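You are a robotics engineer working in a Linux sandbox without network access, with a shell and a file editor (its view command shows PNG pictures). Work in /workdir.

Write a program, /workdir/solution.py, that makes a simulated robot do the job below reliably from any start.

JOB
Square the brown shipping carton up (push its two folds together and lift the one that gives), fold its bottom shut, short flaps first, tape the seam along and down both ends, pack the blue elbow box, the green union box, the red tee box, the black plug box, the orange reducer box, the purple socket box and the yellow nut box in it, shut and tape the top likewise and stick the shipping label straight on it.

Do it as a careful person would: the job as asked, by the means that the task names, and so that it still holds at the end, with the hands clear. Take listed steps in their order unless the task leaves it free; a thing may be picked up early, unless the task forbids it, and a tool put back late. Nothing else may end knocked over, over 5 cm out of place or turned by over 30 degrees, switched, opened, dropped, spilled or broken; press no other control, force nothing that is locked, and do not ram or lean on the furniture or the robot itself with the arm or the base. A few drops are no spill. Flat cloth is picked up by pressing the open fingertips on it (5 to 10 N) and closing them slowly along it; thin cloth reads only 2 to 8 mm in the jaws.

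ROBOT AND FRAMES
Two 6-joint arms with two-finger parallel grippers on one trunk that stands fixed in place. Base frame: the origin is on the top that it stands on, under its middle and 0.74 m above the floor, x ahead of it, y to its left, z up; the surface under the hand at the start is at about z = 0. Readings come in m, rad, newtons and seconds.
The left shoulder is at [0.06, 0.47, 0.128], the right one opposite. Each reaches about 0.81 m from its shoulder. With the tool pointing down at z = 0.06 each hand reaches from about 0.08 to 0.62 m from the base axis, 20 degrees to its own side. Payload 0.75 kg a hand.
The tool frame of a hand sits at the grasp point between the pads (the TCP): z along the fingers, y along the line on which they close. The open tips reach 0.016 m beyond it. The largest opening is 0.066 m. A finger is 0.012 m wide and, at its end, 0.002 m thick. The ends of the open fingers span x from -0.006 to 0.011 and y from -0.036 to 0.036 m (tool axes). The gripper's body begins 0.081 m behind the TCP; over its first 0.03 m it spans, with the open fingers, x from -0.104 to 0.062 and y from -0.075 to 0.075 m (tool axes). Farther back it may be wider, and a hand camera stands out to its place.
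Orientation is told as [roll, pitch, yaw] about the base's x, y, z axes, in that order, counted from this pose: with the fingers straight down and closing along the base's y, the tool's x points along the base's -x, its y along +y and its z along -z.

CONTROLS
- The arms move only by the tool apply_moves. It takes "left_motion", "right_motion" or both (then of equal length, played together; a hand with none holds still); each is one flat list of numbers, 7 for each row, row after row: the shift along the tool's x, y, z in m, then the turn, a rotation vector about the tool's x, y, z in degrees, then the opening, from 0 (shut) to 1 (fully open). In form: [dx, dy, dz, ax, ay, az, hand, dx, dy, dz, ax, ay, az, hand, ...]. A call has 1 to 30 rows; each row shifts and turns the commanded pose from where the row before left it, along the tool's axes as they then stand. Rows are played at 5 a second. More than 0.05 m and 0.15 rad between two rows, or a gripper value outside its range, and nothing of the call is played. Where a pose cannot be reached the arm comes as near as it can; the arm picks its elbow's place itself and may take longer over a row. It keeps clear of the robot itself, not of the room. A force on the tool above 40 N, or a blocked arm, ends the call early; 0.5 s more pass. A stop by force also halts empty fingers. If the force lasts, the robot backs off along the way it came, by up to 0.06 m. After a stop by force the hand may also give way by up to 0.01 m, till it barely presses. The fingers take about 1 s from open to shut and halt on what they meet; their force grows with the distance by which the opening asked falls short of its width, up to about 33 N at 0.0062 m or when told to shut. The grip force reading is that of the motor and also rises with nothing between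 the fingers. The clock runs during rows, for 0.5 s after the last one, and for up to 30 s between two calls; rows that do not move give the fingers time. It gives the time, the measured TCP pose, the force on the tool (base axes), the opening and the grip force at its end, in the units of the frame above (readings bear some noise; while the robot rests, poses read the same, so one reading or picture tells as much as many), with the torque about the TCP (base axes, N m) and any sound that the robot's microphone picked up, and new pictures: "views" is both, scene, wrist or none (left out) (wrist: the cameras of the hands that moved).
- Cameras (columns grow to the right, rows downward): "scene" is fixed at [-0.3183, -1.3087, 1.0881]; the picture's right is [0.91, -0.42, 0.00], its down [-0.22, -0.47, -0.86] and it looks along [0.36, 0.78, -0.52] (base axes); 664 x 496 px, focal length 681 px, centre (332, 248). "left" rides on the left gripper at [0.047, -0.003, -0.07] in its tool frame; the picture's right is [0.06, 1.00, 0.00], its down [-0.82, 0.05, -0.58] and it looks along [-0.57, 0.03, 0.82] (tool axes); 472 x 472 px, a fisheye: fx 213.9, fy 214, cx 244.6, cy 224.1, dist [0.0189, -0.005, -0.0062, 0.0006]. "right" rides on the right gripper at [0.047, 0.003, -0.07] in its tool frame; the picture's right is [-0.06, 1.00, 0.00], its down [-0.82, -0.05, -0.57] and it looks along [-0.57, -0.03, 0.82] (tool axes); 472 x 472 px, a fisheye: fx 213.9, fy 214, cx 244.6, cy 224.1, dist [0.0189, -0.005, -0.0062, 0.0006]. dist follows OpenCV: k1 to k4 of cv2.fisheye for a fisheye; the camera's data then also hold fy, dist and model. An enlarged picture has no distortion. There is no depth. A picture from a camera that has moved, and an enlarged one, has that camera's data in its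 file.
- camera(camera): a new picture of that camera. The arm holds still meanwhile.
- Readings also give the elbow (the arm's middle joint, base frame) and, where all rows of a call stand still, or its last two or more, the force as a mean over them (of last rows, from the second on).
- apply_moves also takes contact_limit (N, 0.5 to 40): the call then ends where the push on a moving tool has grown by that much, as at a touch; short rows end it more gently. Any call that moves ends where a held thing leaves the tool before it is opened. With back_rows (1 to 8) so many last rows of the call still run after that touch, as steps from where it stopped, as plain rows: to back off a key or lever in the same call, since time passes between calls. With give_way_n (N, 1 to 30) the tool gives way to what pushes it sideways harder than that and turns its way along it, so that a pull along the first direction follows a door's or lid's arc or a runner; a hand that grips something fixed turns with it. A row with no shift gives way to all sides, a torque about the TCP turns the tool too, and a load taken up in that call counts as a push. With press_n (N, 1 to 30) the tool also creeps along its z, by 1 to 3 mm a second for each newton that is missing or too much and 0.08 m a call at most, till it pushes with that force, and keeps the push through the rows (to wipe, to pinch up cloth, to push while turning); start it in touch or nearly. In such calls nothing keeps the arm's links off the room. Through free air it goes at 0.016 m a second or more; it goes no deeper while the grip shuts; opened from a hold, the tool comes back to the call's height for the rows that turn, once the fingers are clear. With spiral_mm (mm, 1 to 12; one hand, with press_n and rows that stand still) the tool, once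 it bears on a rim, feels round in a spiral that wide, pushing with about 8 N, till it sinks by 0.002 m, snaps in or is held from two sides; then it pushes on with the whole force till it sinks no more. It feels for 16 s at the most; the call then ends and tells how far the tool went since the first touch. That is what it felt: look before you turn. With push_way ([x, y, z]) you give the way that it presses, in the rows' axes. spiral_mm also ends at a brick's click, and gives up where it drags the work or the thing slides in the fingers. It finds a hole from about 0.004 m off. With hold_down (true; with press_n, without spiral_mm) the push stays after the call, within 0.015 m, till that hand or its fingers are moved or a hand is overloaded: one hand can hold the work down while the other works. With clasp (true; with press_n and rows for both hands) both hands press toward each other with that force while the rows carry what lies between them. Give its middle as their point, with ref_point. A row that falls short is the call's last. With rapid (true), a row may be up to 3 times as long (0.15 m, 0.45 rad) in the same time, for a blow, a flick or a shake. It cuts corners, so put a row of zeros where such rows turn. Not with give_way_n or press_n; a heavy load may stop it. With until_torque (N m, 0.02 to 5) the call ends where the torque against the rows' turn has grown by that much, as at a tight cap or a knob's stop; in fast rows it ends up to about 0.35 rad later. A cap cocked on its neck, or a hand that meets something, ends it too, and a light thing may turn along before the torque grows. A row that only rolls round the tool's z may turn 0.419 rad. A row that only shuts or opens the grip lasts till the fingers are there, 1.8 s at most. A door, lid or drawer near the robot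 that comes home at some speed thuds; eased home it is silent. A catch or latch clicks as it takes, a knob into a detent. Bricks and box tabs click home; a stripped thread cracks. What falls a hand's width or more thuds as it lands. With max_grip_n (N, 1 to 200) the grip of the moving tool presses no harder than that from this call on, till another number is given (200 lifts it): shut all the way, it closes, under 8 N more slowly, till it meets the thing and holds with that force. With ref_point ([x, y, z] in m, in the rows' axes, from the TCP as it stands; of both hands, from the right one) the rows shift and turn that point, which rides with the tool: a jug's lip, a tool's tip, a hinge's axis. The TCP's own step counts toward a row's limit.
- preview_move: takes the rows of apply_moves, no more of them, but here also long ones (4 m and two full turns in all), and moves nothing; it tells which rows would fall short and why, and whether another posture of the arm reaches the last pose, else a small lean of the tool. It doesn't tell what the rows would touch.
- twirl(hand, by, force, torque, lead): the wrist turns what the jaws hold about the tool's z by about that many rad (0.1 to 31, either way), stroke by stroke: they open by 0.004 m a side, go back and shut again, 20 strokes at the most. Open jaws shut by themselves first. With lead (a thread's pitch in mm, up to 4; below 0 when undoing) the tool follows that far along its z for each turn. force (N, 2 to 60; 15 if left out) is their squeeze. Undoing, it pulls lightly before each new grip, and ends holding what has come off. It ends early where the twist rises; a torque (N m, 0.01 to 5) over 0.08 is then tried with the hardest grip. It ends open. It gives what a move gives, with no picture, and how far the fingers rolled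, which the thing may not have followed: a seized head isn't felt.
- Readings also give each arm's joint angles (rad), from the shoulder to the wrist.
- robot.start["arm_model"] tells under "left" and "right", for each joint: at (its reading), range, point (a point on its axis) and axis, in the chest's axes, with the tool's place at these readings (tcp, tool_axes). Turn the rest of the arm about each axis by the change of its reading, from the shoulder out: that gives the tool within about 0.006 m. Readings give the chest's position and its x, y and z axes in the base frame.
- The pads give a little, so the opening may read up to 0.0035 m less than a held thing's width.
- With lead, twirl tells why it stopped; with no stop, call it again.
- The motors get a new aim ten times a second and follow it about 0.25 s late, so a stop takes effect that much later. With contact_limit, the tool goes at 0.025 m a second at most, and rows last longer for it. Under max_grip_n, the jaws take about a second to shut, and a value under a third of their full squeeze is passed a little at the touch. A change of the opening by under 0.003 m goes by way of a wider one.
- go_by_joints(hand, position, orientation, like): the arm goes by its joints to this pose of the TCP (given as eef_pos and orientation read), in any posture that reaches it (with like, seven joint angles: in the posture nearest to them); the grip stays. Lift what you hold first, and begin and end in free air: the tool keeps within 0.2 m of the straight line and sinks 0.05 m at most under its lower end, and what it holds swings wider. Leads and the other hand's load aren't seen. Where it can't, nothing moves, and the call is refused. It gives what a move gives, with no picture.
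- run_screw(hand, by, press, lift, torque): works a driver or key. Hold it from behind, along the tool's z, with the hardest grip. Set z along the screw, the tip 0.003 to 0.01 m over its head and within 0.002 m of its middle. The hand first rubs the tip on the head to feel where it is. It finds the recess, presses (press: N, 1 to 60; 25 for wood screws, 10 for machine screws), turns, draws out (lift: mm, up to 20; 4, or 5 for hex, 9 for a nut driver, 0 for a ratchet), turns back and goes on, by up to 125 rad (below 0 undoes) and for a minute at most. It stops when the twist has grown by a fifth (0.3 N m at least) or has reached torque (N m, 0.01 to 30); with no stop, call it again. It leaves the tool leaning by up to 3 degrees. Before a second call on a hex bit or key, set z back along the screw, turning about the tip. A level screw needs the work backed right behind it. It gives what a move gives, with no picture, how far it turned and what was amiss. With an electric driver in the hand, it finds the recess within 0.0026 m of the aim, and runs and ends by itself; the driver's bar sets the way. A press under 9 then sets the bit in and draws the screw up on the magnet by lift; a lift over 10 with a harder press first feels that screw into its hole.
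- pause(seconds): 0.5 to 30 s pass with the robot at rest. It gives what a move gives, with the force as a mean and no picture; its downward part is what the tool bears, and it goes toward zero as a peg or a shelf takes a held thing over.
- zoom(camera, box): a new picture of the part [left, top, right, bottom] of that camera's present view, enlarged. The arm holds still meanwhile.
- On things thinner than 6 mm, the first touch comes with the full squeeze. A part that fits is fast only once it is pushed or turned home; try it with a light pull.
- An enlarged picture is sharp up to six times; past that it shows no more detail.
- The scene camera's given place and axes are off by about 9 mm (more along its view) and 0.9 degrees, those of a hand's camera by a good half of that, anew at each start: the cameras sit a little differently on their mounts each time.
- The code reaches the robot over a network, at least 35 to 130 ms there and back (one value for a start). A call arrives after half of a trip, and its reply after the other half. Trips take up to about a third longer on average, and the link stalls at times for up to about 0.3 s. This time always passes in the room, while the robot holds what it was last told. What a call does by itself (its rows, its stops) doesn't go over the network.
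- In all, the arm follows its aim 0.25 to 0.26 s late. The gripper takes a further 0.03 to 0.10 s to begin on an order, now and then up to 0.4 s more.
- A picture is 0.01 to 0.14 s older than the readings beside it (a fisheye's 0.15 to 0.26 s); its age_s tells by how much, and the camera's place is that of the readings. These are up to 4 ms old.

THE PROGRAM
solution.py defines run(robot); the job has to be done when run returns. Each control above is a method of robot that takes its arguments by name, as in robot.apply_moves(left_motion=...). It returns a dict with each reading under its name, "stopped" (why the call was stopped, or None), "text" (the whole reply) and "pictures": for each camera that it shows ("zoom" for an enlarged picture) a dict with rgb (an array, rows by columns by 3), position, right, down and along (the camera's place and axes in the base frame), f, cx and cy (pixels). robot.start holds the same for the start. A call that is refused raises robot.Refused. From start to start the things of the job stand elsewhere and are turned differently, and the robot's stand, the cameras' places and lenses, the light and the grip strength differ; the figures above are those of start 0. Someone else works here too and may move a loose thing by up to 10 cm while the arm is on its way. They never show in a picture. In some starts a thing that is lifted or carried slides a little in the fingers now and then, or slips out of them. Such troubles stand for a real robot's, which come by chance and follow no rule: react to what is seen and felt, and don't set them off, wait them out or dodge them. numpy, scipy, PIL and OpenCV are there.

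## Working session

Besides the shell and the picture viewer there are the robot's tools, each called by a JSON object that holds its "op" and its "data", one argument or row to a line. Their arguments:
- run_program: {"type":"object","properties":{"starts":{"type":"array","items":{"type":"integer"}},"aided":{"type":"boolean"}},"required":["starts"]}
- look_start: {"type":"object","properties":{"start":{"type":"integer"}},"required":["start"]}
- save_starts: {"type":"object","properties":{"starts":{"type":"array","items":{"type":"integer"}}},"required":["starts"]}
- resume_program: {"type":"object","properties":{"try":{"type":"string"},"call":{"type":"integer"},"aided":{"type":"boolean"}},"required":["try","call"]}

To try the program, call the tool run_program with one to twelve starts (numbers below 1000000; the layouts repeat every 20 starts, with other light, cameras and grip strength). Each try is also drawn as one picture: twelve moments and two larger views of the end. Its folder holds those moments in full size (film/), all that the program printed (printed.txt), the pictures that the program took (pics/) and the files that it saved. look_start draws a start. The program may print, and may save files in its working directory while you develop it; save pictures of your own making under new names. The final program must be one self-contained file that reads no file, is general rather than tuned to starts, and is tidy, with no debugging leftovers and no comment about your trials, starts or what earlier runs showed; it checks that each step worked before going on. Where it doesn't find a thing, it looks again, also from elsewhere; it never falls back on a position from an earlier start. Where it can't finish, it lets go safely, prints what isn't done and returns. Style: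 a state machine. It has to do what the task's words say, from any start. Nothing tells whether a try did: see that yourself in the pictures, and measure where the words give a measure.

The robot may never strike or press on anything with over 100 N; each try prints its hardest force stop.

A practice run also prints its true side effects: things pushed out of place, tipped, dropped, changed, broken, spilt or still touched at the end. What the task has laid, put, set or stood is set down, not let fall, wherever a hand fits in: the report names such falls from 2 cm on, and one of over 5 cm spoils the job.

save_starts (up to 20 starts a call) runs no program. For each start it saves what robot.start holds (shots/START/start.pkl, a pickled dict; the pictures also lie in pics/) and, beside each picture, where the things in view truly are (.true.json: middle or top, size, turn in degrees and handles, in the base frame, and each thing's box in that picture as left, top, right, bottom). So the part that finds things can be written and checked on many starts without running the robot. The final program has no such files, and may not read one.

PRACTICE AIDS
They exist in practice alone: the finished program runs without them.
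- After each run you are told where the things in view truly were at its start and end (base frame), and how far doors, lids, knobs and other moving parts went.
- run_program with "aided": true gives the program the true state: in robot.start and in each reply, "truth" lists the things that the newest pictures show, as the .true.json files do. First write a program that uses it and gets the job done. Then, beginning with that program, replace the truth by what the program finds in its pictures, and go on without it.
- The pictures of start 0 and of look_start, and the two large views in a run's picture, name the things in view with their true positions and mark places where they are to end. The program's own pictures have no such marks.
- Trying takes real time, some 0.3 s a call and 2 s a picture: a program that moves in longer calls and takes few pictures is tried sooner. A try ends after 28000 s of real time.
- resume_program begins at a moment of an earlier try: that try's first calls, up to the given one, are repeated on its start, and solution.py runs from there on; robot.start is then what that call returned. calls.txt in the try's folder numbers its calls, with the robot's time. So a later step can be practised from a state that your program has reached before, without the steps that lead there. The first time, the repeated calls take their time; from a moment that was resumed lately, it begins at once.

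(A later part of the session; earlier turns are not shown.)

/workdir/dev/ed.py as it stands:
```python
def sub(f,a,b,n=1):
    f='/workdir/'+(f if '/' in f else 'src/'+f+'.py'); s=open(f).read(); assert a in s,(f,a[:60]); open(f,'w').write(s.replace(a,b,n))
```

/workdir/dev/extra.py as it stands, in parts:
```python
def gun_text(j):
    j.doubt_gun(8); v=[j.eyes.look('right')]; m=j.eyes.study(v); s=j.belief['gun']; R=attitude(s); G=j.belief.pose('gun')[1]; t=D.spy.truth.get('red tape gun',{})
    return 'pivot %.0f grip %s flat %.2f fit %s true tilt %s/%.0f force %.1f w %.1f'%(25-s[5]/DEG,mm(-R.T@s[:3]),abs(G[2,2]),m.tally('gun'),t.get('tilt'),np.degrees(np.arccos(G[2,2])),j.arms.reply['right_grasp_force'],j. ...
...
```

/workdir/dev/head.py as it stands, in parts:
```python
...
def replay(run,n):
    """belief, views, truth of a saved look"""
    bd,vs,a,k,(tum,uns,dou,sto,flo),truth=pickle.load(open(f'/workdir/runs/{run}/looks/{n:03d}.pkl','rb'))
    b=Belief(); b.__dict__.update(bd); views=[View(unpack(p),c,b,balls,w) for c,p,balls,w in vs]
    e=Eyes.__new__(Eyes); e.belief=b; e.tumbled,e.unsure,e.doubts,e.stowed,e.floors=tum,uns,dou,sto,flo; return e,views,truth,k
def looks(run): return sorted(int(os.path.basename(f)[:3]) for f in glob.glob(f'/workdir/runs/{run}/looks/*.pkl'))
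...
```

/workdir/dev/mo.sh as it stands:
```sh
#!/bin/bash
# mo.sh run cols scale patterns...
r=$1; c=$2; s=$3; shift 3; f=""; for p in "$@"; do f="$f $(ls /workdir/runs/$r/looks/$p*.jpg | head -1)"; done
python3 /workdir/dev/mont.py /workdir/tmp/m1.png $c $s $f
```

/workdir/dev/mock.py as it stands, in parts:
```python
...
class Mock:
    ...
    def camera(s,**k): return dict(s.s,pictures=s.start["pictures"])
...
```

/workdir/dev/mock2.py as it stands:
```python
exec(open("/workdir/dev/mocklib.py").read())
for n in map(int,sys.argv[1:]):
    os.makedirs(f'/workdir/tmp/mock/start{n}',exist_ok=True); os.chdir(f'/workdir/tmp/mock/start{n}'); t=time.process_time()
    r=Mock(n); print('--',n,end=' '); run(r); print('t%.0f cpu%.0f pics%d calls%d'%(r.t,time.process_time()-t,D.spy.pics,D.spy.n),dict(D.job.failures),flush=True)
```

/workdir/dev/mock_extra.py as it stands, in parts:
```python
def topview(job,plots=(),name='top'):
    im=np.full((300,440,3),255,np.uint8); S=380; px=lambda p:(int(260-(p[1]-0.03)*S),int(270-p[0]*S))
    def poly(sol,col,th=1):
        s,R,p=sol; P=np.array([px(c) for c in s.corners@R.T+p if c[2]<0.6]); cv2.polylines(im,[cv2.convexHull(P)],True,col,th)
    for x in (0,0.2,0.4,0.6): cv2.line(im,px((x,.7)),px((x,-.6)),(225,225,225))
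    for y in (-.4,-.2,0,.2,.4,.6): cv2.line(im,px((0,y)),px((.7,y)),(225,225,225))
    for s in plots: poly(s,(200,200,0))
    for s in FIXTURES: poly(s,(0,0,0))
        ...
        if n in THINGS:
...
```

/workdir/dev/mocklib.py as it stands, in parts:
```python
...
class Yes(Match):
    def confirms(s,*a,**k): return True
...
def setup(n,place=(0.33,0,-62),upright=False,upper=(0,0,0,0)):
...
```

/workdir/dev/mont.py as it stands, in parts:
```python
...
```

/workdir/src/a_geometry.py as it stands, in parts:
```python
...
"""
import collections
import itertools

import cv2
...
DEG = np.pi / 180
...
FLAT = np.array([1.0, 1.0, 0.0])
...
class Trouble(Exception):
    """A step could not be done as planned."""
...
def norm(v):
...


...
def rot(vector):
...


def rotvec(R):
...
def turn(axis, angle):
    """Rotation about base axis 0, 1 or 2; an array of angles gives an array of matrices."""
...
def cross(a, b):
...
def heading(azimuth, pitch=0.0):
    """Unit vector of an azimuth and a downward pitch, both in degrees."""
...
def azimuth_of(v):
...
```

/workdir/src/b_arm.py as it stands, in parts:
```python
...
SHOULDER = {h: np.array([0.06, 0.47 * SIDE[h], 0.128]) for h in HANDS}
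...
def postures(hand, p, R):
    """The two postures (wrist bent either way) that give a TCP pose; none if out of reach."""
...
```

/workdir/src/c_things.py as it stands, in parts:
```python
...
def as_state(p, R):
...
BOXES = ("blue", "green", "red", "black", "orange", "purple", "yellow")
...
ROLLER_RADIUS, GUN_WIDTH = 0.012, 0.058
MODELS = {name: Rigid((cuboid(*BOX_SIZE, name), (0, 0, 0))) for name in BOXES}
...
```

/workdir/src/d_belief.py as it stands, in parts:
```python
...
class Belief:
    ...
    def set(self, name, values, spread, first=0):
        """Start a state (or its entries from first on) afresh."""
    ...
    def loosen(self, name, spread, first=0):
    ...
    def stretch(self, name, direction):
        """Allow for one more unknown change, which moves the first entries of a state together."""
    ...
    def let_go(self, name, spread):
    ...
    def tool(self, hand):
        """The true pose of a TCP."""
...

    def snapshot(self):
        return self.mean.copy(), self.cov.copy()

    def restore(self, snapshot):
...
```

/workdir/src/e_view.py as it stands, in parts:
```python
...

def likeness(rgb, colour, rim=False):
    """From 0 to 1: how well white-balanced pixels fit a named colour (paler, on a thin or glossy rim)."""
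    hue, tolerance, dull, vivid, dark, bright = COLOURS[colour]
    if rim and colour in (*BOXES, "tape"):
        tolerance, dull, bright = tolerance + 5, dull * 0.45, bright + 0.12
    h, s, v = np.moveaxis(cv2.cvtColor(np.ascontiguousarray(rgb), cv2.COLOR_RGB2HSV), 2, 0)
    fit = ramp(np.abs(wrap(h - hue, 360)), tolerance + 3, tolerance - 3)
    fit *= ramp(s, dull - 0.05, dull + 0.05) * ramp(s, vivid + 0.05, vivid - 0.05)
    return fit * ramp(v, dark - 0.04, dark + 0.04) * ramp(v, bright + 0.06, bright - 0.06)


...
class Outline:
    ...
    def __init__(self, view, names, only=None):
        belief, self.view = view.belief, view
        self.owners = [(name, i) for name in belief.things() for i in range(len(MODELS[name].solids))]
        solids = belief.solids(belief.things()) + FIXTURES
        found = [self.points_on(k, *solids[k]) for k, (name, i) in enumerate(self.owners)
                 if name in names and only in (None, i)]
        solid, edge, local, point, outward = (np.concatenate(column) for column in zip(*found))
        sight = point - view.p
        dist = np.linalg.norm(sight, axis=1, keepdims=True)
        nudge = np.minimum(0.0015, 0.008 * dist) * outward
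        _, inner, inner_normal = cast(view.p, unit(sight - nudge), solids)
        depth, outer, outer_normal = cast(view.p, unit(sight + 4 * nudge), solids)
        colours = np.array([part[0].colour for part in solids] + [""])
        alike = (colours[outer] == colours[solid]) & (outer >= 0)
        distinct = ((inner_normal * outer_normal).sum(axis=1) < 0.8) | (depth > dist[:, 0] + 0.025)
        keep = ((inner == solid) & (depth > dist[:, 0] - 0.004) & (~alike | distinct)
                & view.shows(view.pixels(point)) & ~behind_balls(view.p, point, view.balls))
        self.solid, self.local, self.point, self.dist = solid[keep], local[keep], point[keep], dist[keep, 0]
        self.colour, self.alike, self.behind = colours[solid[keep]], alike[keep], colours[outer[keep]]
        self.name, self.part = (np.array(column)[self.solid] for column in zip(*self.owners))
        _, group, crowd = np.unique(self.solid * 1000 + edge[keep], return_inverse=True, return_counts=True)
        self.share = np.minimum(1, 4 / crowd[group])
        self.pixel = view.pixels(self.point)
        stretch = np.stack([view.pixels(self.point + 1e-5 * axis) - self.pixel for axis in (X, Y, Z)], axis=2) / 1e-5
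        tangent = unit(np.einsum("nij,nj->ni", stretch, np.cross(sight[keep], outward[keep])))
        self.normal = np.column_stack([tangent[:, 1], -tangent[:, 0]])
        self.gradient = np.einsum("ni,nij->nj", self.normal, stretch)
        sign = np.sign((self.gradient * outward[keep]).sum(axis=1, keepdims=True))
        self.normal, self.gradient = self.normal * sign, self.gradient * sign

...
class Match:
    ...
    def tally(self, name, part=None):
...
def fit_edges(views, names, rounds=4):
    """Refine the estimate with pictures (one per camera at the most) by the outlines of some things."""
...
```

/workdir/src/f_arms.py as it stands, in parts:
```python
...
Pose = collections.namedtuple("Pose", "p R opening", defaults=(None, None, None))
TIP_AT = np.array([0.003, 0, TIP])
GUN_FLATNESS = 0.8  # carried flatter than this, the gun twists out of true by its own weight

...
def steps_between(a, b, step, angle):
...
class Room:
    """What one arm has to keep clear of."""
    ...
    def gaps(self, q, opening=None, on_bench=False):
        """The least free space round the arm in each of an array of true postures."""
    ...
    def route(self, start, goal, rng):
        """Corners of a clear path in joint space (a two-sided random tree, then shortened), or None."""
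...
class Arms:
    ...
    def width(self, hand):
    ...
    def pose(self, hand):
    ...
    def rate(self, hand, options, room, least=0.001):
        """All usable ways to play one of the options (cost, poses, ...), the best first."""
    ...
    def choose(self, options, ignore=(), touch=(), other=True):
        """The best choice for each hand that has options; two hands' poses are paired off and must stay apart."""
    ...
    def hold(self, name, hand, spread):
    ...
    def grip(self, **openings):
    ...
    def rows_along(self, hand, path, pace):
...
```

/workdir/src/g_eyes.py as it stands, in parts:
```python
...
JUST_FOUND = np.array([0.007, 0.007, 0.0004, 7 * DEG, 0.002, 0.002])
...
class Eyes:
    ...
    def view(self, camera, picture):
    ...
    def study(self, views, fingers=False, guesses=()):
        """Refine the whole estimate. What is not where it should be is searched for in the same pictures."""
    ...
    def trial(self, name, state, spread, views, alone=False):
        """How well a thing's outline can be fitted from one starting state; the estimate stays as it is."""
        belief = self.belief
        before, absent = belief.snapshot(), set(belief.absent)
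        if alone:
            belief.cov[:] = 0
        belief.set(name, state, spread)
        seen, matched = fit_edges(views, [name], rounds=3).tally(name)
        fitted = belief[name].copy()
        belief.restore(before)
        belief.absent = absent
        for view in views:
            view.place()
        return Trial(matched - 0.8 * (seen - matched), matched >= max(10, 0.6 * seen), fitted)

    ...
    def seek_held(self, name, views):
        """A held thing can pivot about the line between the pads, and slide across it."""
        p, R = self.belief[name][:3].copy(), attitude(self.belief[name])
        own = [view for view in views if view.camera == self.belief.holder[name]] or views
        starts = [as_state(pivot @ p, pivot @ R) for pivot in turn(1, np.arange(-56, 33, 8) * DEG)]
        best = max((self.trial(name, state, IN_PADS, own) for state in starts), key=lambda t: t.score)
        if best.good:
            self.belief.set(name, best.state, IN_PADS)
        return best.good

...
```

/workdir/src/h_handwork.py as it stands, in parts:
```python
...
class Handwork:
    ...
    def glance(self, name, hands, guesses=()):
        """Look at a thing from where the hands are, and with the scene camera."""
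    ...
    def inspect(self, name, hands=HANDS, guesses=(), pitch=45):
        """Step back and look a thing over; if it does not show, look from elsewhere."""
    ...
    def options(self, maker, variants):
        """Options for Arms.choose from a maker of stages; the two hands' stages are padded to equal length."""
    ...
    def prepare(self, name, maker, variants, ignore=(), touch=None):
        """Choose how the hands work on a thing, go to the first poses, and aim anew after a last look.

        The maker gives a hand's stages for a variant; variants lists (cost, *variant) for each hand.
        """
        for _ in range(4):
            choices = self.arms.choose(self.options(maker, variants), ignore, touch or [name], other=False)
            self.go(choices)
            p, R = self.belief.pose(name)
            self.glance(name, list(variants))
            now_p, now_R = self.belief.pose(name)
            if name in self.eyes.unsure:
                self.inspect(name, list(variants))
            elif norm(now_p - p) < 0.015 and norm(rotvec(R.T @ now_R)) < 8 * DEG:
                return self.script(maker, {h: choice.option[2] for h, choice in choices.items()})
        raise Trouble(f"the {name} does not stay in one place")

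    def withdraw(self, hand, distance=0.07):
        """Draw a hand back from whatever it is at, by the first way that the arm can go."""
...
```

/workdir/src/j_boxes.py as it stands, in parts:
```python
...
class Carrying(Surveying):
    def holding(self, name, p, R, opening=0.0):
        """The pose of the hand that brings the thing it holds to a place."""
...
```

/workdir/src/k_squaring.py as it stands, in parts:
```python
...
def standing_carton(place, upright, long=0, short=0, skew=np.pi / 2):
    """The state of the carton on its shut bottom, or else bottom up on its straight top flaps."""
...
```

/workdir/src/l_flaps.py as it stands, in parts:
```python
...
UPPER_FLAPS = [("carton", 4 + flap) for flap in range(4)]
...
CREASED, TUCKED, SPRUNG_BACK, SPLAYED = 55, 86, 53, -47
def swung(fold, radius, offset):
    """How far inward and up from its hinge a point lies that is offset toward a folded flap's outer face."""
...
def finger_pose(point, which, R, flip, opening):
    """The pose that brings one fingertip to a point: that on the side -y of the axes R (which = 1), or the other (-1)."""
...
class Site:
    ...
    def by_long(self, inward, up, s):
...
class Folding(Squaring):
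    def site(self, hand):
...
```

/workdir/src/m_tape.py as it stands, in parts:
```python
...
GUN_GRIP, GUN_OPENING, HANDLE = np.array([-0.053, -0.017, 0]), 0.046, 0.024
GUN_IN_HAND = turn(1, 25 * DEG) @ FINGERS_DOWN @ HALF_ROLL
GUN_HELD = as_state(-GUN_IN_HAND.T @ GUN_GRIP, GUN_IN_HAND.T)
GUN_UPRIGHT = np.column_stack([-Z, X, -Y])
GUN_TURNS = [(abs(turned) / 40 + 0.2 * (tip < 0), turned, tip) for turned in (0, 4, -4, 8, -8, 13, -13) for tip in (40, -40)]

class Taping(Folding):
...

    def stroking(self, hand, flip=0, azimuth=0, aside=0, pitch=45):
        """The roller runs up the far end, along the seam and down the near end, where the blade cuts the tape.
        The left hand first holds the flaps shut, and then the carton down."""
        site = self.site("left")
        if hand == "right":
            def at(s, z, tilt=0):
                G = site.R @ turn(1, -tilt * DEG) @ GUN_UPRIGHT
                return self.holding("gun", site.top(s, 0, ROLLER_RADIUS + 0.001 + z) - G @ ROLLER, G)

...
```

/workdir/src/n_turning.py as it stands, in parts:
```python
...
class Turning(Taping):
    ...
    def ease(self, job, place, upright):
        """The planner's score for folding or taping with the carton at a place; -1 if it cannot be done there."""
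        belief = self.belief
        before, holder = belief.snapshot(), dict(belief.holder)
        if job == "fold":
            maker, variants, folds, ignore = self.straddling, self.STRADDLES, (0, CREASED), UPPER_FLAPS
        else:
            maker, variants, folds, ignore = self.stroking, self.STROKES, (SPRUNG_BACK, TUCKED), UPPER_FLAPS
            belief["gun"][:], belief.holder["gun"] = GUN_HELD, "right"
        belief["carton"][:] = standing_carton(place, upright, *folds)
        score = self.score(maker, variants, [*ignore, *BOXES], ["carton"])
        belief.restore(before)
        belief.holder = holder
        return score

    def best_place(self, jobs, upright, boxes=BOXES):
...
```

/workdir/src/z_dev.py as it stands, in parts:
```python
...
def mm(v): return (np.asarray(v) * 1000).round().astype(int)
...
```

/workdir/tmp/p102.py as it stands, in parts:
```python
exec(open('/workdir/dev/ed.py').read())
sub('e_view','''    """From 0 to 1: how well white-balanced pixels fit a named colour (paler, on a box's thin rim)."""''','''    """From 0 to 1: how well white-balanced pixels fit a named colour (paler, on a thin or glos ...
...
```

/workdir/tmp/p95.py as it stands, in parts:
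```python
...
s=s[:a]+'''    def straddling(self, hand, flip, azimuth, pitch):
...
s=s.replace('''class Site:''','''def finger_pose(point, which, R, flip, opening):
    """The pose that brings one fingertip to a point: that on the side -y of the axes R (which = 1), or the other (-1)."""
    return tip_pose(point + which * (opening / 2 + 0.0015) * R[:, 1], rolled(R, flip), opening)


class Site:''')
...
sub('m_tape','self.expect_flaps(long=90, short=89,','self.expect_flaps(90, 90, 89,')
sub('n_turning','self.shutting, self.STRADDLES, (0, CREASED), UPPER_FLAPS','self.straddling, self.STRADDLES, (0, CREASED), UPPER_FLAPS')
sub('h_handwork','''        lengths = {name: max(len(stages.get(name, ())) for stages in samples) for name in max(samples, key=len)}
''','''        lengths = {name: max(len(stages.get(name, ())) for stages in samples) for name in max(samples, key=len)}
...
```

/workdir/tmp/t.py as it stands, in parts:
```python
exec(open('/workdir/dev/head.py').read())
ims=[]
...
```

```bash
cd /workdir
cat > tmp/t2.py <<'EOF'
exec(open('/workdir/dev/mocklib.py').read())
GUN_FLATNESS=0.5
C=np.vstack([s.corners+pl for s,pl in zip(MODELS['gun'].solids,MODELS['gun'].places)])
def stages(j,p,G,turned,swivel,toward):
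    point=p+G@GUN_GRIP; G=turn(2,turned*DEG)@G; R=G@GUN_IN_HAND; p=point-G@GUN_GRIP
    out={"hover":[Pose(point-0.1*R[:,2],R,GUN_OPENING)],"down":[Pose(point-b*R[:,2],R,GUN_OPENING) for b in (0.04,0)]}
    G1=turn(2,swivel*DEG)@G; axis=cross(Z,heading(azimuth_of(G1[:,0])+toward))
    def at(R,up=0): return j.holding('gun',p*FLAT+(0.002+up-(C@R.T)[:,2].min())*Z,R)
    out['lift']=[at(turn(2,swivel*t*DEG)@G) for t in (0.33,0.66,1)]+[at(rot(axis*a*DEG)@G1) for a in (16,32,48,64)]+[at(rot(axis*64*DEG)@G1,0.06)]
    return out
SW=(0,30,-30,60,-60,-90); TO=(-90,-60,-30,0,30,60,90)
print('rows: swivel',SW,'cols toward',TO)
tot={}
for n in range(20):
    j=setup(n); b=j.belief; p,G=b.pose('gun'); b['gun'][:]=GUN_HELD; b.holder['gun']='right'; room=Room(j.arms,'right',(),(),other=False); res=[]
    for sw in SW:
        for to in TO:
            opts=[(abs(t)/40,[x for ps in stages(j,p,G,t,sw,to).values() for x in ps],t) for t in (0,4,-4,8,-8,13,-13)]
            ch=j.arms.rate('right',opts,room)
            if ch: res.append((round(ch[0].score,2),sw,to,ch[0].option[2],ch[0].postures[-1].round(1).tolist())); tot[sw,to]=tot.get((sw,to),0)+1
    res.sort(key=lambda r:-r[0])
    print(n,mm(p[:2]),round(azimuth_of(G[:,0])-azimuth_of(p+G@GUN_GRIP-SHOULDER['right'])),len(res),[r[:4] for r in res[:5]],res[0][4] if res else '')
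print(sorted(tot.items(),key=lambda x:-x[1]))
EOF
python3 tmp/t2.py | sed 's/np.float64//g'
```

```text
rows: swivel (0, 30, -30, 60, -60, -90) cols toward (-90, -60, -30, 0, 30, 60, 90)
0 [ 382 -390] -29 5 [((0.22), 0, -90, 0), ((0.19), -30, -60, -4), ((0.15), 0, 90, 4), ((0.12), -30, -90, 0), ((-0.18), -30, -30, -8)] [-0.3, 0.2, 2.2, -2.2, -1.6, -0.7]
1 [ 400 -450] -16 2 [((0.36), 0, 90, 0), ((-0.1), 0, -90, -8)] [0.4, 0.4, 1.7, -0.5, 2.1, -2.3]
2 [ 337 -429] 21 6 [((0.73), 0, -90, 8), ((0.44), 30, -90, 0), ((0.12), 60, 30, -4), ((-0.03), 0, 90, 8), ((-0.03), 30, 90, 8)] [-0.2, 0.4, 1.9, 0.4, 2.0, 2.1]
3 [ 400 -450] 15 7 [((0.53), 0, -90, 8), ((0.49), 60, 30, 8), ((0.24), 60, 0, 13), ((-0.13), 0, 90, 13), ((-0.13), 30, 90, 13)] [-0.3, 0.5, 1.7, 0.5, 2.0, 2.2]
4 [ 375 -471] -4 8 [((0.09), 0, 90, -13), ((0.09), -60, -30, -13), ((0.09), -90, -30, -13), ((0.09), -90, 0, -13), ((0.09), -90, 30, -13)] [0.3, 0.4, 1.8, -0.5, 2.1, -2.2]
5 [ 351 -431] 3 2 [((0.01), 0, -90, 13), ((0.01), 30, -90, 13)] [-0.3, 0.3, 1.9, 0.5, 1.9, 2.2]
6 [ 355 -391] -13 2 [((0.35), 0, 90, -8), ((-0.19), 0, -90, -13)] [0.6, 0.4, 1.8, -0.4, 2.1, -2.2]
7 [ 377 -402] -6 1 [((0.16), 0, 90, -13)] [0.5, 0.4, 1.7, -0.5, 2.1, -2.2]
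8 [ 400 -450] -5 8 [((0.17), -60, -30, -13), ((0.17), -90, -30, -13), ((0.17), -90, 0, -13), ((0.17), -90, 30, -13), ((0.17), -90, 60, -13)] [-0.5, 0.1, 2.1, 1.3, 1.9, -2.7]
9 [ 357 -440] -12 10 [((0.29), 0, 90, -8), ((0.13), -90, -30, -4), ((0.13), -90, 0, -4), ((0.13), -90, 30, -4), ((0.13), -90, 60, -4)] [0.4, 0.3, 1.8, -0.4, 2.1, -2.2]
10 [ 361 -424] -1 4 [((-0.12), 0, 90, -13), ((-0.17), 0, -90, 13), ((-0.17), 30, -90, 13), ((-0.17), 60, 30, 13)] [0.5, 0.3, 1.8, -0.5, 2.0, -2.2]
11 [ 455 -487] 7 3 [((0.23), 60, 30, 13), ((0.19), 0, -90, 8), ((-0.09), 60, 0, 13)] [0.4, 0.3, 1.8, -1.3, 1.9, 2.6]
12 [ 329 -403] 1 4 [((-0.14), 0, -90, 13), ((-0.21), 0, 90, -13), ((-0.21), -30, 90, -13), ((-0.21), -60, -30, -13)] [-0.2, 0.3, 2.0, 0.5, 1.9, 2.1]
13 [ 400 -450] -9 9 [((0.38), -60, -30, -13), ((0.38), -90, -30, -13), ((0.38), -90, 0, -13), ((0.38), -90, 30, -13), ((0.38), -90, 60, -13)] [-0.5, 0.0, 2.1, 1.3, 1.8, -2.7]
14 [ 343 -409] -7 3 [((0.18), 0, 90, -13), ((0.18), -60, -30, -13), ((-0.11), -60, 0, -13)] [0.5, 0.3, 1.9, -0.4, 2.1, -2.1]
15 [ 400 -450] -5 1 [((0.07), 0, 90, -13)] [0.3, 0.4, 1.7, -0.5, 2.1, -2.2]
16 [ 327 -381] 0 10 [((-0.17), 0, -90, 13), ((-0.17), 30, -90, 13), ((-0.18), 0, 90, -13), ((-0.18), -60, -30, -13), ((-0.18), -90, -30, -13)] [-0.1, 0.3, 2.0, 0.5, 1.9, 2.2]
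17 [ 400 -450] -4 8 [((0.09), 0, 90, -13), ((0.09), -60, -30, -13), ((-0.04), -90, -30, -13), ((-0.04), -90, 0, -13), ((-0.04), -90, 30, -13)] [0.3, 0.4, 1.7, -0.5, 2.1, -2.2]
18 [ 465 -431] -9 13 [((0.51), -60, -30, -13), ((0.51), -90, -30, -13), ((0.51), -90, 0, -13), ((0.51), -90, 30, -13), ((0.51), -90, 60, -13)] [-0.4, 0.2, 1.9, 1.4, 1.8, -2.6]
19 [ 465 -364] 9 7 [((0.36), 60, 30, 13), ((0.08), 0, -90, 8), ((0.07), 60, 0, 13), ((-0.24), 0, 90, 13), ((-0.24), 30, 90, 13)] [0.7, 0.4, 1.7, -1.3, 1.8, 2.6]
[((0, 90), 18), ((0, -90), 13), ((-60, -30), 9), ((-60, 0), 7), ((-90, -30), 7), ((-90, 0), 7), ((-90, 30), 7), ((-90, 60), 7), ((-90, 90), 6), ((60, 30), 5), ((30, -90), 4), ((-30, -90), 3), ((30, 90), 3), ((60, 0), 3), ((60, 60), 2), ((60, 90), 2), ((-30, 90), 2), ((-90, -90), 2), ((-30, -60), 1), ((-30, -30), 1), ((60, -90), 1), ((-60, -90), 1), ((-60, -60), 1), ((-90, -60), 1)]
```

```bash
cd /workdir && cat > tmp/t3.py <<'EOF'
src=open('/workdir/tmp/t2.py').read(); exec(src[:src.index('SW=(')])
for n in (0,2,3,4,7,10,12,13,16,19):
    j=setup(n,upper=(53,86,53,86)); b=j.belief; p,G=b.pose('gun'); b['gun'][:]=GUN_HELD; b.holder['gun']='right'; room=Room(j.arms,'right',(),(),other=False)
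    goal=j.arms.choose(j.options(j.stroking,j.STROKES),UPPER_FLAPS,['carton'],False)['right'].start; out=[]
    for sw,to in ((0,90),(0,-90),(-60,-30),(-80,0),(-90,30),(60,30),(70,10)):
        opts=[(abs(t)/60,[x for ps in stages(j,p,G,t,sw,to).values() for x in ps],t) for t in (0,4,-4,8,-8,13,-13,18,-18)]
        ch=j.arms.rate('right',opts,room)
        if ch:
            r=[]
            for k in range(2):
                t=time.time(); path=Room(j.arms,'right').route(ch[0].postures[-1],goal,j.arms.rng)
                r.append('X' if path is None else '%d/%.0fs'%(len(j.arms.rows_along('right',np.array(path),0.6)),time.time()-t))
            out.append('(%d,%d,t%d) %.1f %s'%(sw,to,ch[0].option[2],ch[0].score,','.join(r)))
    print(n,' | '.join(out))
EOF
python3 tmp/t3.py
```

```text
0 (0,90,t4) 0.2 64/0s,69/0s | (0,-90,t-18) 0.3 29/0s,29/0s
2 (0,90,t18) 0.1 31/0s,33/0s | (0,-90,t8) 0.8 63/0s,73/0s | (60,30,t-4) 0.2 70/0s,78/0s | (70,10,t-8) 0.0 59/1s,55/0s
3 (0,90,t18) 0.0 33/0s,33/0s | (0,-90,t8) 0.6 69/0s,60/0s | (60,30,t8) 0.6 78/1s,59/1s | (70,10,t13) 0.7 55/0s,74/0s
4 (0,90,t-13) 0.2 62/0s,65/0s | (0,-90,t18) -0.1 61/0s,72/0s | (-60,-30,t-18) 0.4 40/0s,56/0s | (-80,0,t-18) 0.4 87/0s,40/0s | (-90,30,t-18) 0.4 39/0s,66/0s | (60,30,t18) -0.1 73/0s,61/0s | (70,10,t18) -0.1 81/1s,72/0s
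7 (0,90,t-13) 0.3 61/0s,62/0s | (0,-90,t18) -0.2 60/0s,59/0s | (-60,-30,t-18) -0.0 51/0s,47/0s | (-80,0,t-8) -0.1 59/0s,79/0s | (-90,30,t-18) -0.1 62/0s,57/0s | (60,30,t18) -0.2 85/1s,113/0s | (70,10,t18) -0.2 59/0s,67/0s
10 (0,90,t-18) 0.2 61/0s,61/0s | (0,-90,t18) 0.1 59/0s,60/0s | (-80,0,t-13) -0.1 59/0s,54/0s | (60,30,t18) 0.1 62/0s,71/1s | (70,10,t18) 0.1 48/0s,54/0s
12 (0,90,t-18) 0.1 60/0s,69/0s | (0,-90,t13) -0.0 63/0s,62/0s | (-60,-30,t-13) -0.1 43/0s,55/0s
13 (0,90,t-8) 0.3 62/0s,62/0s | (0,-90,t-18) -0.1 32/0s,32/0s | (-60,-30,t-18) 0.6 49/0s,44/0s | (-80,0,t-18) 0.7 52/0s,55/0s | (-90,30,t-18) 0.7 48/0s,61/0s
16 (0,90,t-18) 0.1 60/0s,66/0s | (0,-90,t18) 0.1 63/0s,68/0s | (-60,-30,t-18) 0.1 44/0s,55/0s | (-80,0,t-18) 0.1 62/0s,57/1s | (-90,30,t-18) 0.1 67/0s,50/0s
19 (0,90,t18) -0.1 30/0s,32/0s | (0,-90,t8) 0.1 61/0s,62/0s | (60,30,t13) 0.5 81/0s,51/0s | (70,10,t18) 0.5 91/1s,53/0s
```

```bash
cd /workdir && cat > tmp/t1.py <<'EOF'
exec(open('/workdir/dev/head.py').read())
for run in ('066_start7','066_start27','066_start47','066_start2'):
  L=[n for n in looks(run) if 49<n<63]
  for n in L:
    e,views,truth,k=replay(run,n); b=e.belief; m=e.study(views); t=truth['red tape gun']; p,G=b.pose('gun'); tp=b.tool('right')[0]
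    print(run,n,''.join(v.camera[0] for v in views),m.tally('gun'),[m.tally('gun',i) for i in range(4)],'err in gun frame',mm((p-t['centre'])@G),'yaw',round(azimuth_of(G[:,0])),t['yaw'],'tcp',mm((tp-p)@G),e.unsure)
EOF
python3 tmp/t1.py;  dev/mo.sh 066_start27 3 1 055_r 059_r 061_r
```

```text
066_start7 51 rs (96, 76) [(33, 27), (37, 30), (17, 17), (9, 2)] err in gun frame [3 2 0] yaw 4 4.0 tcp [-135  -17  185] set()
066_start7 55 rs (133, 116) [(36, 20), (67, 66), (30, 30), (0, 0)] err in gun frame [2 2 0] yaw 5 4.0 tcp [-12 -26  91] set()
066_start7 58 r (106, 80) [(23, 20), (62, 43), (21, 17), (0, 0)] err in gun frame [5 0 2] yaw -6 -6.0 tcp [-60 -14  -1] set()
066_start7 60 r (124, 87) [(25, 18), (61, 51), (38, 18), (0, 0)] err in gun frame [ 5 -5  4] yaw -11 -12.0 tcp [-60 -15  -1] set()
066_start7 62 r (107, 86) [(26, 16), (59, 51), (22, 19), (0, 0)] err in gun frame [ 6 -6  5] yaw -10 -11.0 tcp [-61 -15  -1] set()
066_start27 52 rs (133, 93) [(42, 39), (40, 23), (19, 19), (32, 12)] err in gun frame [ 5  0 -1] yaw 4 4.0 tcp [-131  -16  190] set()
066_start27 56 rs (114, 105) [(37, 28), (46, 46), (31, 31), (0, 0)] err in gun frame [ 4  0 -1] yaw 4 4.0 tcp [-11 -27  92] set()
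066_start27 59 r (0, 0) [(0, 0), (0, 0), (0, 0), (0, 0)] err in gun frame [ 3 -9 -1] yaw -8 2.0 tcp [-53 -17   0] {'gun'}
066_start27 61 r (81, 51) [(28, 17), (51, 32), (2, 2), (0, 0)] err in gun frame [ 6 -3  2] yaw -8 -8.0 tcp [-58 -18  -1] set()
066_start47 52 rs (135, 101) [(44, 43), (42, 28), (19, 19), (30, 11)] err in gun frame [ 2 -1 -1] yaw 4 4.0 tcp [-133  -16  188] set()
066_start47 56 rs (124, 109) [(40, 25), (47, 47), (36, 36), (1, 1)] err in gun frame [ 2 -1 -1] yaw 4 4.0 tcp [-14 -25  92] set()
066_start47 59 r (127, 83) [(17, 13), (64, 34), (46, 36), (0, 0)] err in gun frame [ 5 -4  0] yaw -8 -6.0 tcp [-58 -16   1] set()
066_start47 61 r (136, 101) [(24, 13), (63, 61), (49, 27), (0, 0)] err in gun frame [ 7 -2  1] yaw -11 -11.0 tcp [-60 -15   0] set()
066_start2 52 rs (88, 67) [(26, 19), (35, 27), (11, 10), (16, 11)] err in gun frame [ 0 -1  0] yaw 20 22.0 tcp [-129   30  186] set()
066_start2 56 rs (119, 118) [(32, 31), (48, 48), (39, 39), (0, 0)] err in gun frame [ 0 -1  0] yaw 20 22.0 tcp [-11 -13  91] set()
066_start2 59 r (0, 0) [(0, 0), (0, 0), (0, 0), (0, 0)] err in gun frame [-1  4 -1] yaw 28 22.0 tcp [-53 -17   0] {'gun'}
066_start2 61 r (123, 77) [(21, 15), (64, 34), (38, 28), (0, 0)] err in gun frame [ 2 -2  3] yaw 27 28.0 tcp [-55 -14  -1] set()ls: cannot access '/workdir/runs/066_start27/looks/055_r*.jpg': No such file or directory
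```

View /workdir/tmp/m1.png

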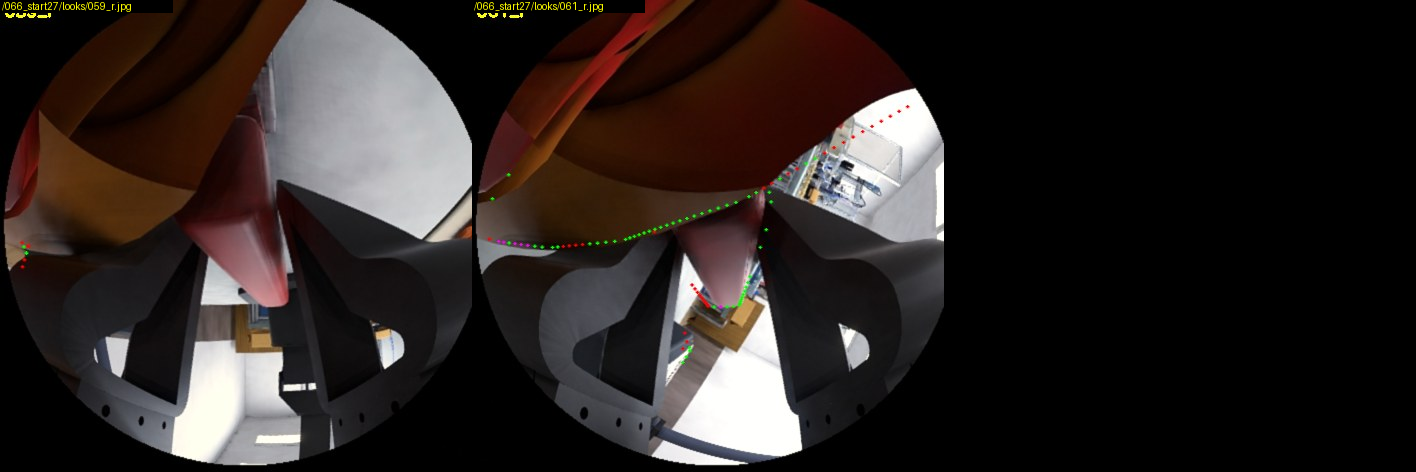

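```bash
cd /workdir && echo > dev/extra.py && cat > tmp/p103.py <<'EOF'
exec(open('/workdir/dev/ed.py').read())
sub('e_view','''(depth > dist[:, 0] - 0.004) & (~alike | distinct)
''','''(depth > dist[:, 0] - 0.004) & (~alike | distinct) & (dist[:, 0] > NEAREST)
''')
sub('e_view','''def likeness(''','''NEAREST = 0.036  # a camera shows nothing sharply that is nearer


def likeness(''')
sub('e_view','''9)}


NEAREST''','''9)}
NEAREST''')
sub('f_arms','GUN_FLATNESS = 0.8','GUN_FLATNESS = 0.48')
sub('a_geometry','import collections\n','import collections\nimport contextlib\n')
sub('d_belief','''    def snapshot(self):''','''    @contextlib.contextmanager
    def supposing(self):
        """Whatever is changed within is taken back afterwards."""
        before, holder, absent = self.snapshot(), dict(self.holder), set(self.absent)
        try:
            yield
        finally:
            self.restore(before)
            self.holder, self.absent = holder, absent

    def snapshot(self):''')
sub('g_eyes','''        before, absent = belief.snapshot(), set(belief.absent)
        if alone:
            belief.cov[:] = 0
        belief.set(name, state, spread)
        seen, matched = fit_edges(views, [name], rounds=3).tally(name)
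        fitted = belief[name].copy()
        belief.restore(before)
        belief.absent = absent
''','''        with belief.supposing():
            if alone:
                belief.cov[:] = 0
            belief.set(name, state, spread)
            seen, matched = fit_edges(views, [name], rounds=3).tally(name)
            fitted = belief[name].copy()
''')
sub('g_eyes','''        own = [view for view in views if view.camera == self.belief.holder[name]] or views
''','')
sub('g_eyes','IN_PADS, own)','IN_PADS, views)')
sub('n_turning','''        before, holder = belief.snapshot(), dict(belief.holder)
        if job == "fold":
            maker, variants, folds, ignore = self.straddling, self.STRADDLES, (0, CREASED), UPPER_FLAPS
        else:
            maker, variants, folds, ignore = self.stroking, self.STROKES, (SPRUNG_BACK, TUCKED), UPPER_FLAPS
            belief["gun"][:], belief.holder["gun"] = GUN_HELD, "right"
        belief["carton"][:] = standing_carton(place, upright, *folds)
        score = self.score(maker, variants, [*ignore, *BOXES], ["carton"])
        belief.restore(before)
        belief.holder = holder
        return score
''','''        with belief.supposing():
            if job == "fold":
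                maker, variants, folds = self.straddling, self.STRADDLES, (0, CREASED)
            else:
                maker, variants, folds = self.stroking, self.STROKES, (SPRUNG_BACK, TUCKED)
                belief["gun"][:], belief.holder["gun"] = GUN_HELD, "right"
            belief["carton"][:] = standing_carton(place, upright, *folds)
            return self.score(maker, variants, [*UPPER_FLAPS, *BOXES], ["carton"])
''')
sub('h_handwork','''            p, R = self.belief.pose(name)
            self.glance(name, list(variants))
            now_p, now_R = self.belief.pose(name)
            if name in self.eyes.unsure:
                self.inspect(name, list(variants))
            elif norm(now_p - p) < 0.015 and norm(rotvec(R.T @ now_R)) < 8 * DEG:
                return self.script(maker, {h: choice.option[2] for h, choice in choices.items()})
''','''            self.glance(name, list(variants))
            if name in self.eyes.unsure:
                self.inspect(name, list(variants))
                continue
            script = self.script(maker, {h: choice.option[2] for h, choice in choices.items()})
            if all(steps_between(choice.option[1][0], script.stages[h]["hover"][0], 0.02, 8 * DEG) == 1
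                   for h, choice in choices.items()):
                return script
''')
s=open('/workdir/src/m_tape.py').read()
a=s.index('GUN_TURNS ='); b=s.index('    def stroking(')
s=s[:a]+'''GUN_CORNERS = np.vstack([solid.corners + place for solid, place in zip(MODELS["gun"].solids, MODELS["gun"].places)])
GUN_WAYS = [(abs(turned) / 60 + abs(swivel) / 400, turned, swivel, toward) for turned in (0, 4, -4, 8, -8, 13, -13, 18, -18)
            for swivel, toward in ((0, -90), (0, 90), (-60, -30), (-80, 0), (65, 20))]


def gun_rising(p, G, swivel, toward):
    """Poses of the gun from lying flat to hanging free. Lifted flat it would twist in the pads,
    so it is swivelled to suit the wrist and tipped over while the bench still bears it."""
    swivelled = turn(2, swivel * DEG) @ G
    axis = cross(Z, heading(azimuth_of(swivelled[:, 0]) + toward))
    axes = [turn(2, share * swivel * DEG) @ G for share in (0, 0.33, 0.66, 1)]
    axes += [rot(axis * angle * DEG) @ swivelled for angle in (16, 32, 48, 64)]
    poses = [(p * FLAT + (0.002 - (GUN_CORNERS @ R.T)[:, 2].min()) * Z, R) for R in axes]
    return poses + [(poses[-1][0] + 0.06 * Z, axes[-1])]


class Taping(Folding):
    def gun_grip(self, hand, turned, swivel, toward):
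        """Take the lying gun by its handle; the closing fingers may turn it a little."""
        p, G = self.belief.pose("gun")
        point, G = p + G @ GUN_GRIP, turn(2, turned * DEG) @ G
        R = G @ GUN_IN_HAND
        return {"hover": [Pose(point - 0.1 * R[:, 2], R, GUN_OPENING)],
                "down": [Pose(point - back * R[:, 2], R, GUN_OPENING) for back in (0.04, 0)],
                "lift": [Pose(p + G @ GUN_GRIP, G @ GUN_IN_HAND, 0.0)
                         for p, G in gun_rising(point - G @ GUN_GRIP, G, swivel, toward)]}

    def pick_gun(self):
        arms, belief = self.arms, self.belief
        self.inspect("gun", ["right"])
        options = self.options(self.gun_grip, {"right": GUN_WAYS})["right"]
        with belief.supposing():
            belief["gun"][:], belief.holder["gun"] = GUN_HELD, "right"
            choices = arms.rate("right", options, Room(arms, "right", other=False), least=0.006)
        script = self.prepare("gun", self.gun_grip, {"right": [(-choice.score, *choice.option[2]) for choice in choices[:4]]})
        if "gun" not in self.dropped and (self.gun_home is None or norm(belief.pose("gun")[0] - self.gun_left_at) > 0.025):
            self.gun_home = belief.pose("gun")
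        script.run("down", step=0.015, slack=0.009)
        arms.grip(right=0.0)
        if not HANDLE - 0.006 < arms.width("right") < HANDLE + 0.005:
            arms.grip(right=GUN_OPENING)
            belief.loosen("gun", JUST_FOUND)
            raise Trouble("the gun's handle was missed")
        arms.hold("gun", "right", np.zeros(6))
        belief.set("gun", GUN_HELD, [0.003, 0.0005, 0.002, 0.004, 0.01, 0.01])
        script.run("lift", step=0.012)

    def doubt_gun(self, angle):
        """The gun can pivot between the pads."""
        state = self.belief["gun"]
        self.belief.loosen("gun", [0.002, 0, 0.002])
        self.belief.stretch("gun", np.r_[cross(Y, state[:3]), 0, 0, 1] * angle * DEG)

    def gun_return(self, hand, turned, swivel, toward):
        p, G = self.gun_home
        hover, *down = [self.holding("gun", *pose) for pose in gun_rising(p, turn(2, turned * DEG) @ G, swivel, toward)[::-1]]
        opened = down[-1]._replace(opening=GUN_OPENING)
        return {"hover": [hover], "down": down, "open": [opened] * 2, "leave": [opened._replace(p=opened.p - 0.1 * opened.R[:, 2])]}

    def put_gun_back(self):
        belief = self.belief
        self.doubt_gun(6)
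        script = self.prepare("gun", self.gun_return, {"right": GUN_WAYS})
        script.run("down", step=0.012)
        belief.let_go("gun", JUST_FOUND)
        p, G = belief.pose("gun")
        belief.set("gun", [*p[:2], GUN_WIDTH / 2, *as_state(p, G)[3:5].round(2), 0], JUST_FOUND)
        script.run("open", "leave", step=0.02)
        if not self.glance("gun", ["right"]).confirms("gun"):
            self.inspect("gun", ["right"])
        self.gun_left_at = belief.pose("gun")[0]
        self.dropped.discard("gun")

'''+s[b:]
s=s.replace('''        p, G = belief.pose("gun")
        belief.set("gun", [*p[:2], GUN_WIDTH / 2, *as_state(p, G)[3:5].round(2), 0], JUST_FOUND)
''','''        belief.set("gun", as_state(self.gun_home[0], turn(2, script.variants["right"][0] * DEG) @ self.gun_home[1]), JUST_FOUND)
''')
open('/workdir/src/m_tape.py','w').write(s)
EOF
python3 tmp/p103.py; cat > tmp/t4.py <<'EOF'
exec(open('/workdir/dev/mocklib.py').read())
for place in ((0.33,0,-62),(0.35,-0.01,-52),(0.30,0.02,-68),(0.38,0.04,-47)):
  for up in (False,True):
    j=setup(7,place,up,upper=(49,86,0,86)); site=j.site('left'); out=[]
    for az,pitch,roll in ((-50,45,0),(-60,45,0),(-70,45,0),(-40,45,0),(-50,35,0),(-60,35,0),(-45,40,45),(-45,40,-45)):
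        def at(fold,offset=0.004,radius=0.058): return finger_pose(site.by_long(*swung(fold,radius,offset),-0.014),0,site.axes(az,pitch,roll),0,0.0)
        poses=[at(0,0.03,0.105),at(0,0.02,0.01),at(0,0.003,0.008)]
        ch=j.arms.rate('left',[(0,poses)],Room(j.arms,'left',(),(),other=False),least=-0.1)
        r=Room(j.arms,'left',(),(),other=False); 
        ch2=j.arms.rate('left',[(0,poses+[at(f) for f in (0,30,60,101)])],Room(j.arms,'left',UPPER_FLAPS,['carton'],other=False))
        out.append('%s/%s'%('%d'%(1000*Room(j.arms,'left',(),['carton'],other=False).gaps(ch[0].postures,0*ch[0].openings,True).min()) if ch else '-','%.1f'%ch2[0].score if ch2 else '-'))
    print(place,up,out)
EOF
python3 tmp/t4.py; grep -n "FINGERS\b\|HAND_BALLS\|^LOAD\|ARM_BALLS" src/b_arm.py; sed -n '/^def arm_balls/,/^def ball_gaps/p' src/b_arm.py
```

```text
(0.33, 0, -62) False ['10/0.9', '25/0.2', '-/-', '0/0.9', '17/0.5', '33/0.9', '22/0.9', '22/0.9']
(0.33, 0, -62) True ['10/1.0', '25/0.9', '38/0.9', '0/0.9', '17/0.5', '33/0.9', '22/0.9', '22/0.9']
(0.35, -0.01, -52) False ['10/1.0', '25/0.9', '-/-', '0/0.9', '17/0.5', '33/0.9', '22/0.9', '22/0.9']
(0.35, -0.01, -52) True ['10/1.0', '25/1.0', '38/0.9', '0/0.9', '17/0.5', '33/0.9', '22/0.9', '22/0.9']
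(0.3, 0.02, -68) False ['10/0.9', '25/0.9', '-/-', '0/0.9', '17/0.5', '33/0.9', '22/0.9', '22/0.9']
(0.3, 0.02, -68) True ['10/1.0', '25/0.9', '38/0.9', '0/0.9', '17/0.5', '33/0.9', '22/0.9', '22/0.9']
(0.38, 0.04, -47) False ['10/1.0', '25/1.0', '38/0.9', '0/0.9', '17/0.5', '33/1.0', '22/1.0', '22/0.9']
(0.38, 0.04, -47) True ['10/1.0', '25/1.0', '38/0.9', '0/0.9', '17/0.5', '33/1.0', '22/1.0', '22/0.9']
82:UPPER_BALLS, ARM_BALLS, FINGERS, LOAD = 3, 10, slice(10, 18), slice(26, None)
def arm_balls(hand, q, opening, carried=()):
    """Balls (x, y, z, radius) that cover an arm, its hand and what it holds, for an array of postures."""
    elbow, wrist, tcp, frames = links(hand, np.atleast_2d(q))
    own = np.vstack([FINGER_BALLS, FINGER_BALLS * [1, -1, 1, 1], BODY_BALLS, *carried])
    apart = np.outer(np.r_[[0.5] * 4, [-0.5] * 4, np.zeros(len(own) - 8)], Y)
    local = own[:, :3] + np.reshape(opening, (-1, 1, 1)) * apart
    centres = [SHOULDER[hand] + t * frames[1][..., 2] for t in (0.09, 0.16, 0.23)]
    centres += [elbow + frames[1] @ [-0.04, side, 0] for side in (-0.022, 0.022)]
    centres += [elbow + t * (wrist - elbow) for t in np.linspace(0.12, 1, 5)]
    centres = np.concatenate([np.stack(centres, axis=1), tcp[:, None] + local @ frames[5].transpose(0, 2, 1)], axis=1)
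    radii = np.r_[0.03, 0.028, 0.028, 0.04, 0.04, 0.04, 0.033, 0.033, 0.036, 0.04, own[:, 3]]
    return np.concatenate([centres, np.broadcast_to(radii[:, None], centres.shape[:2] + (1,))], axis=2)


def ball_gaps(a, b):
```

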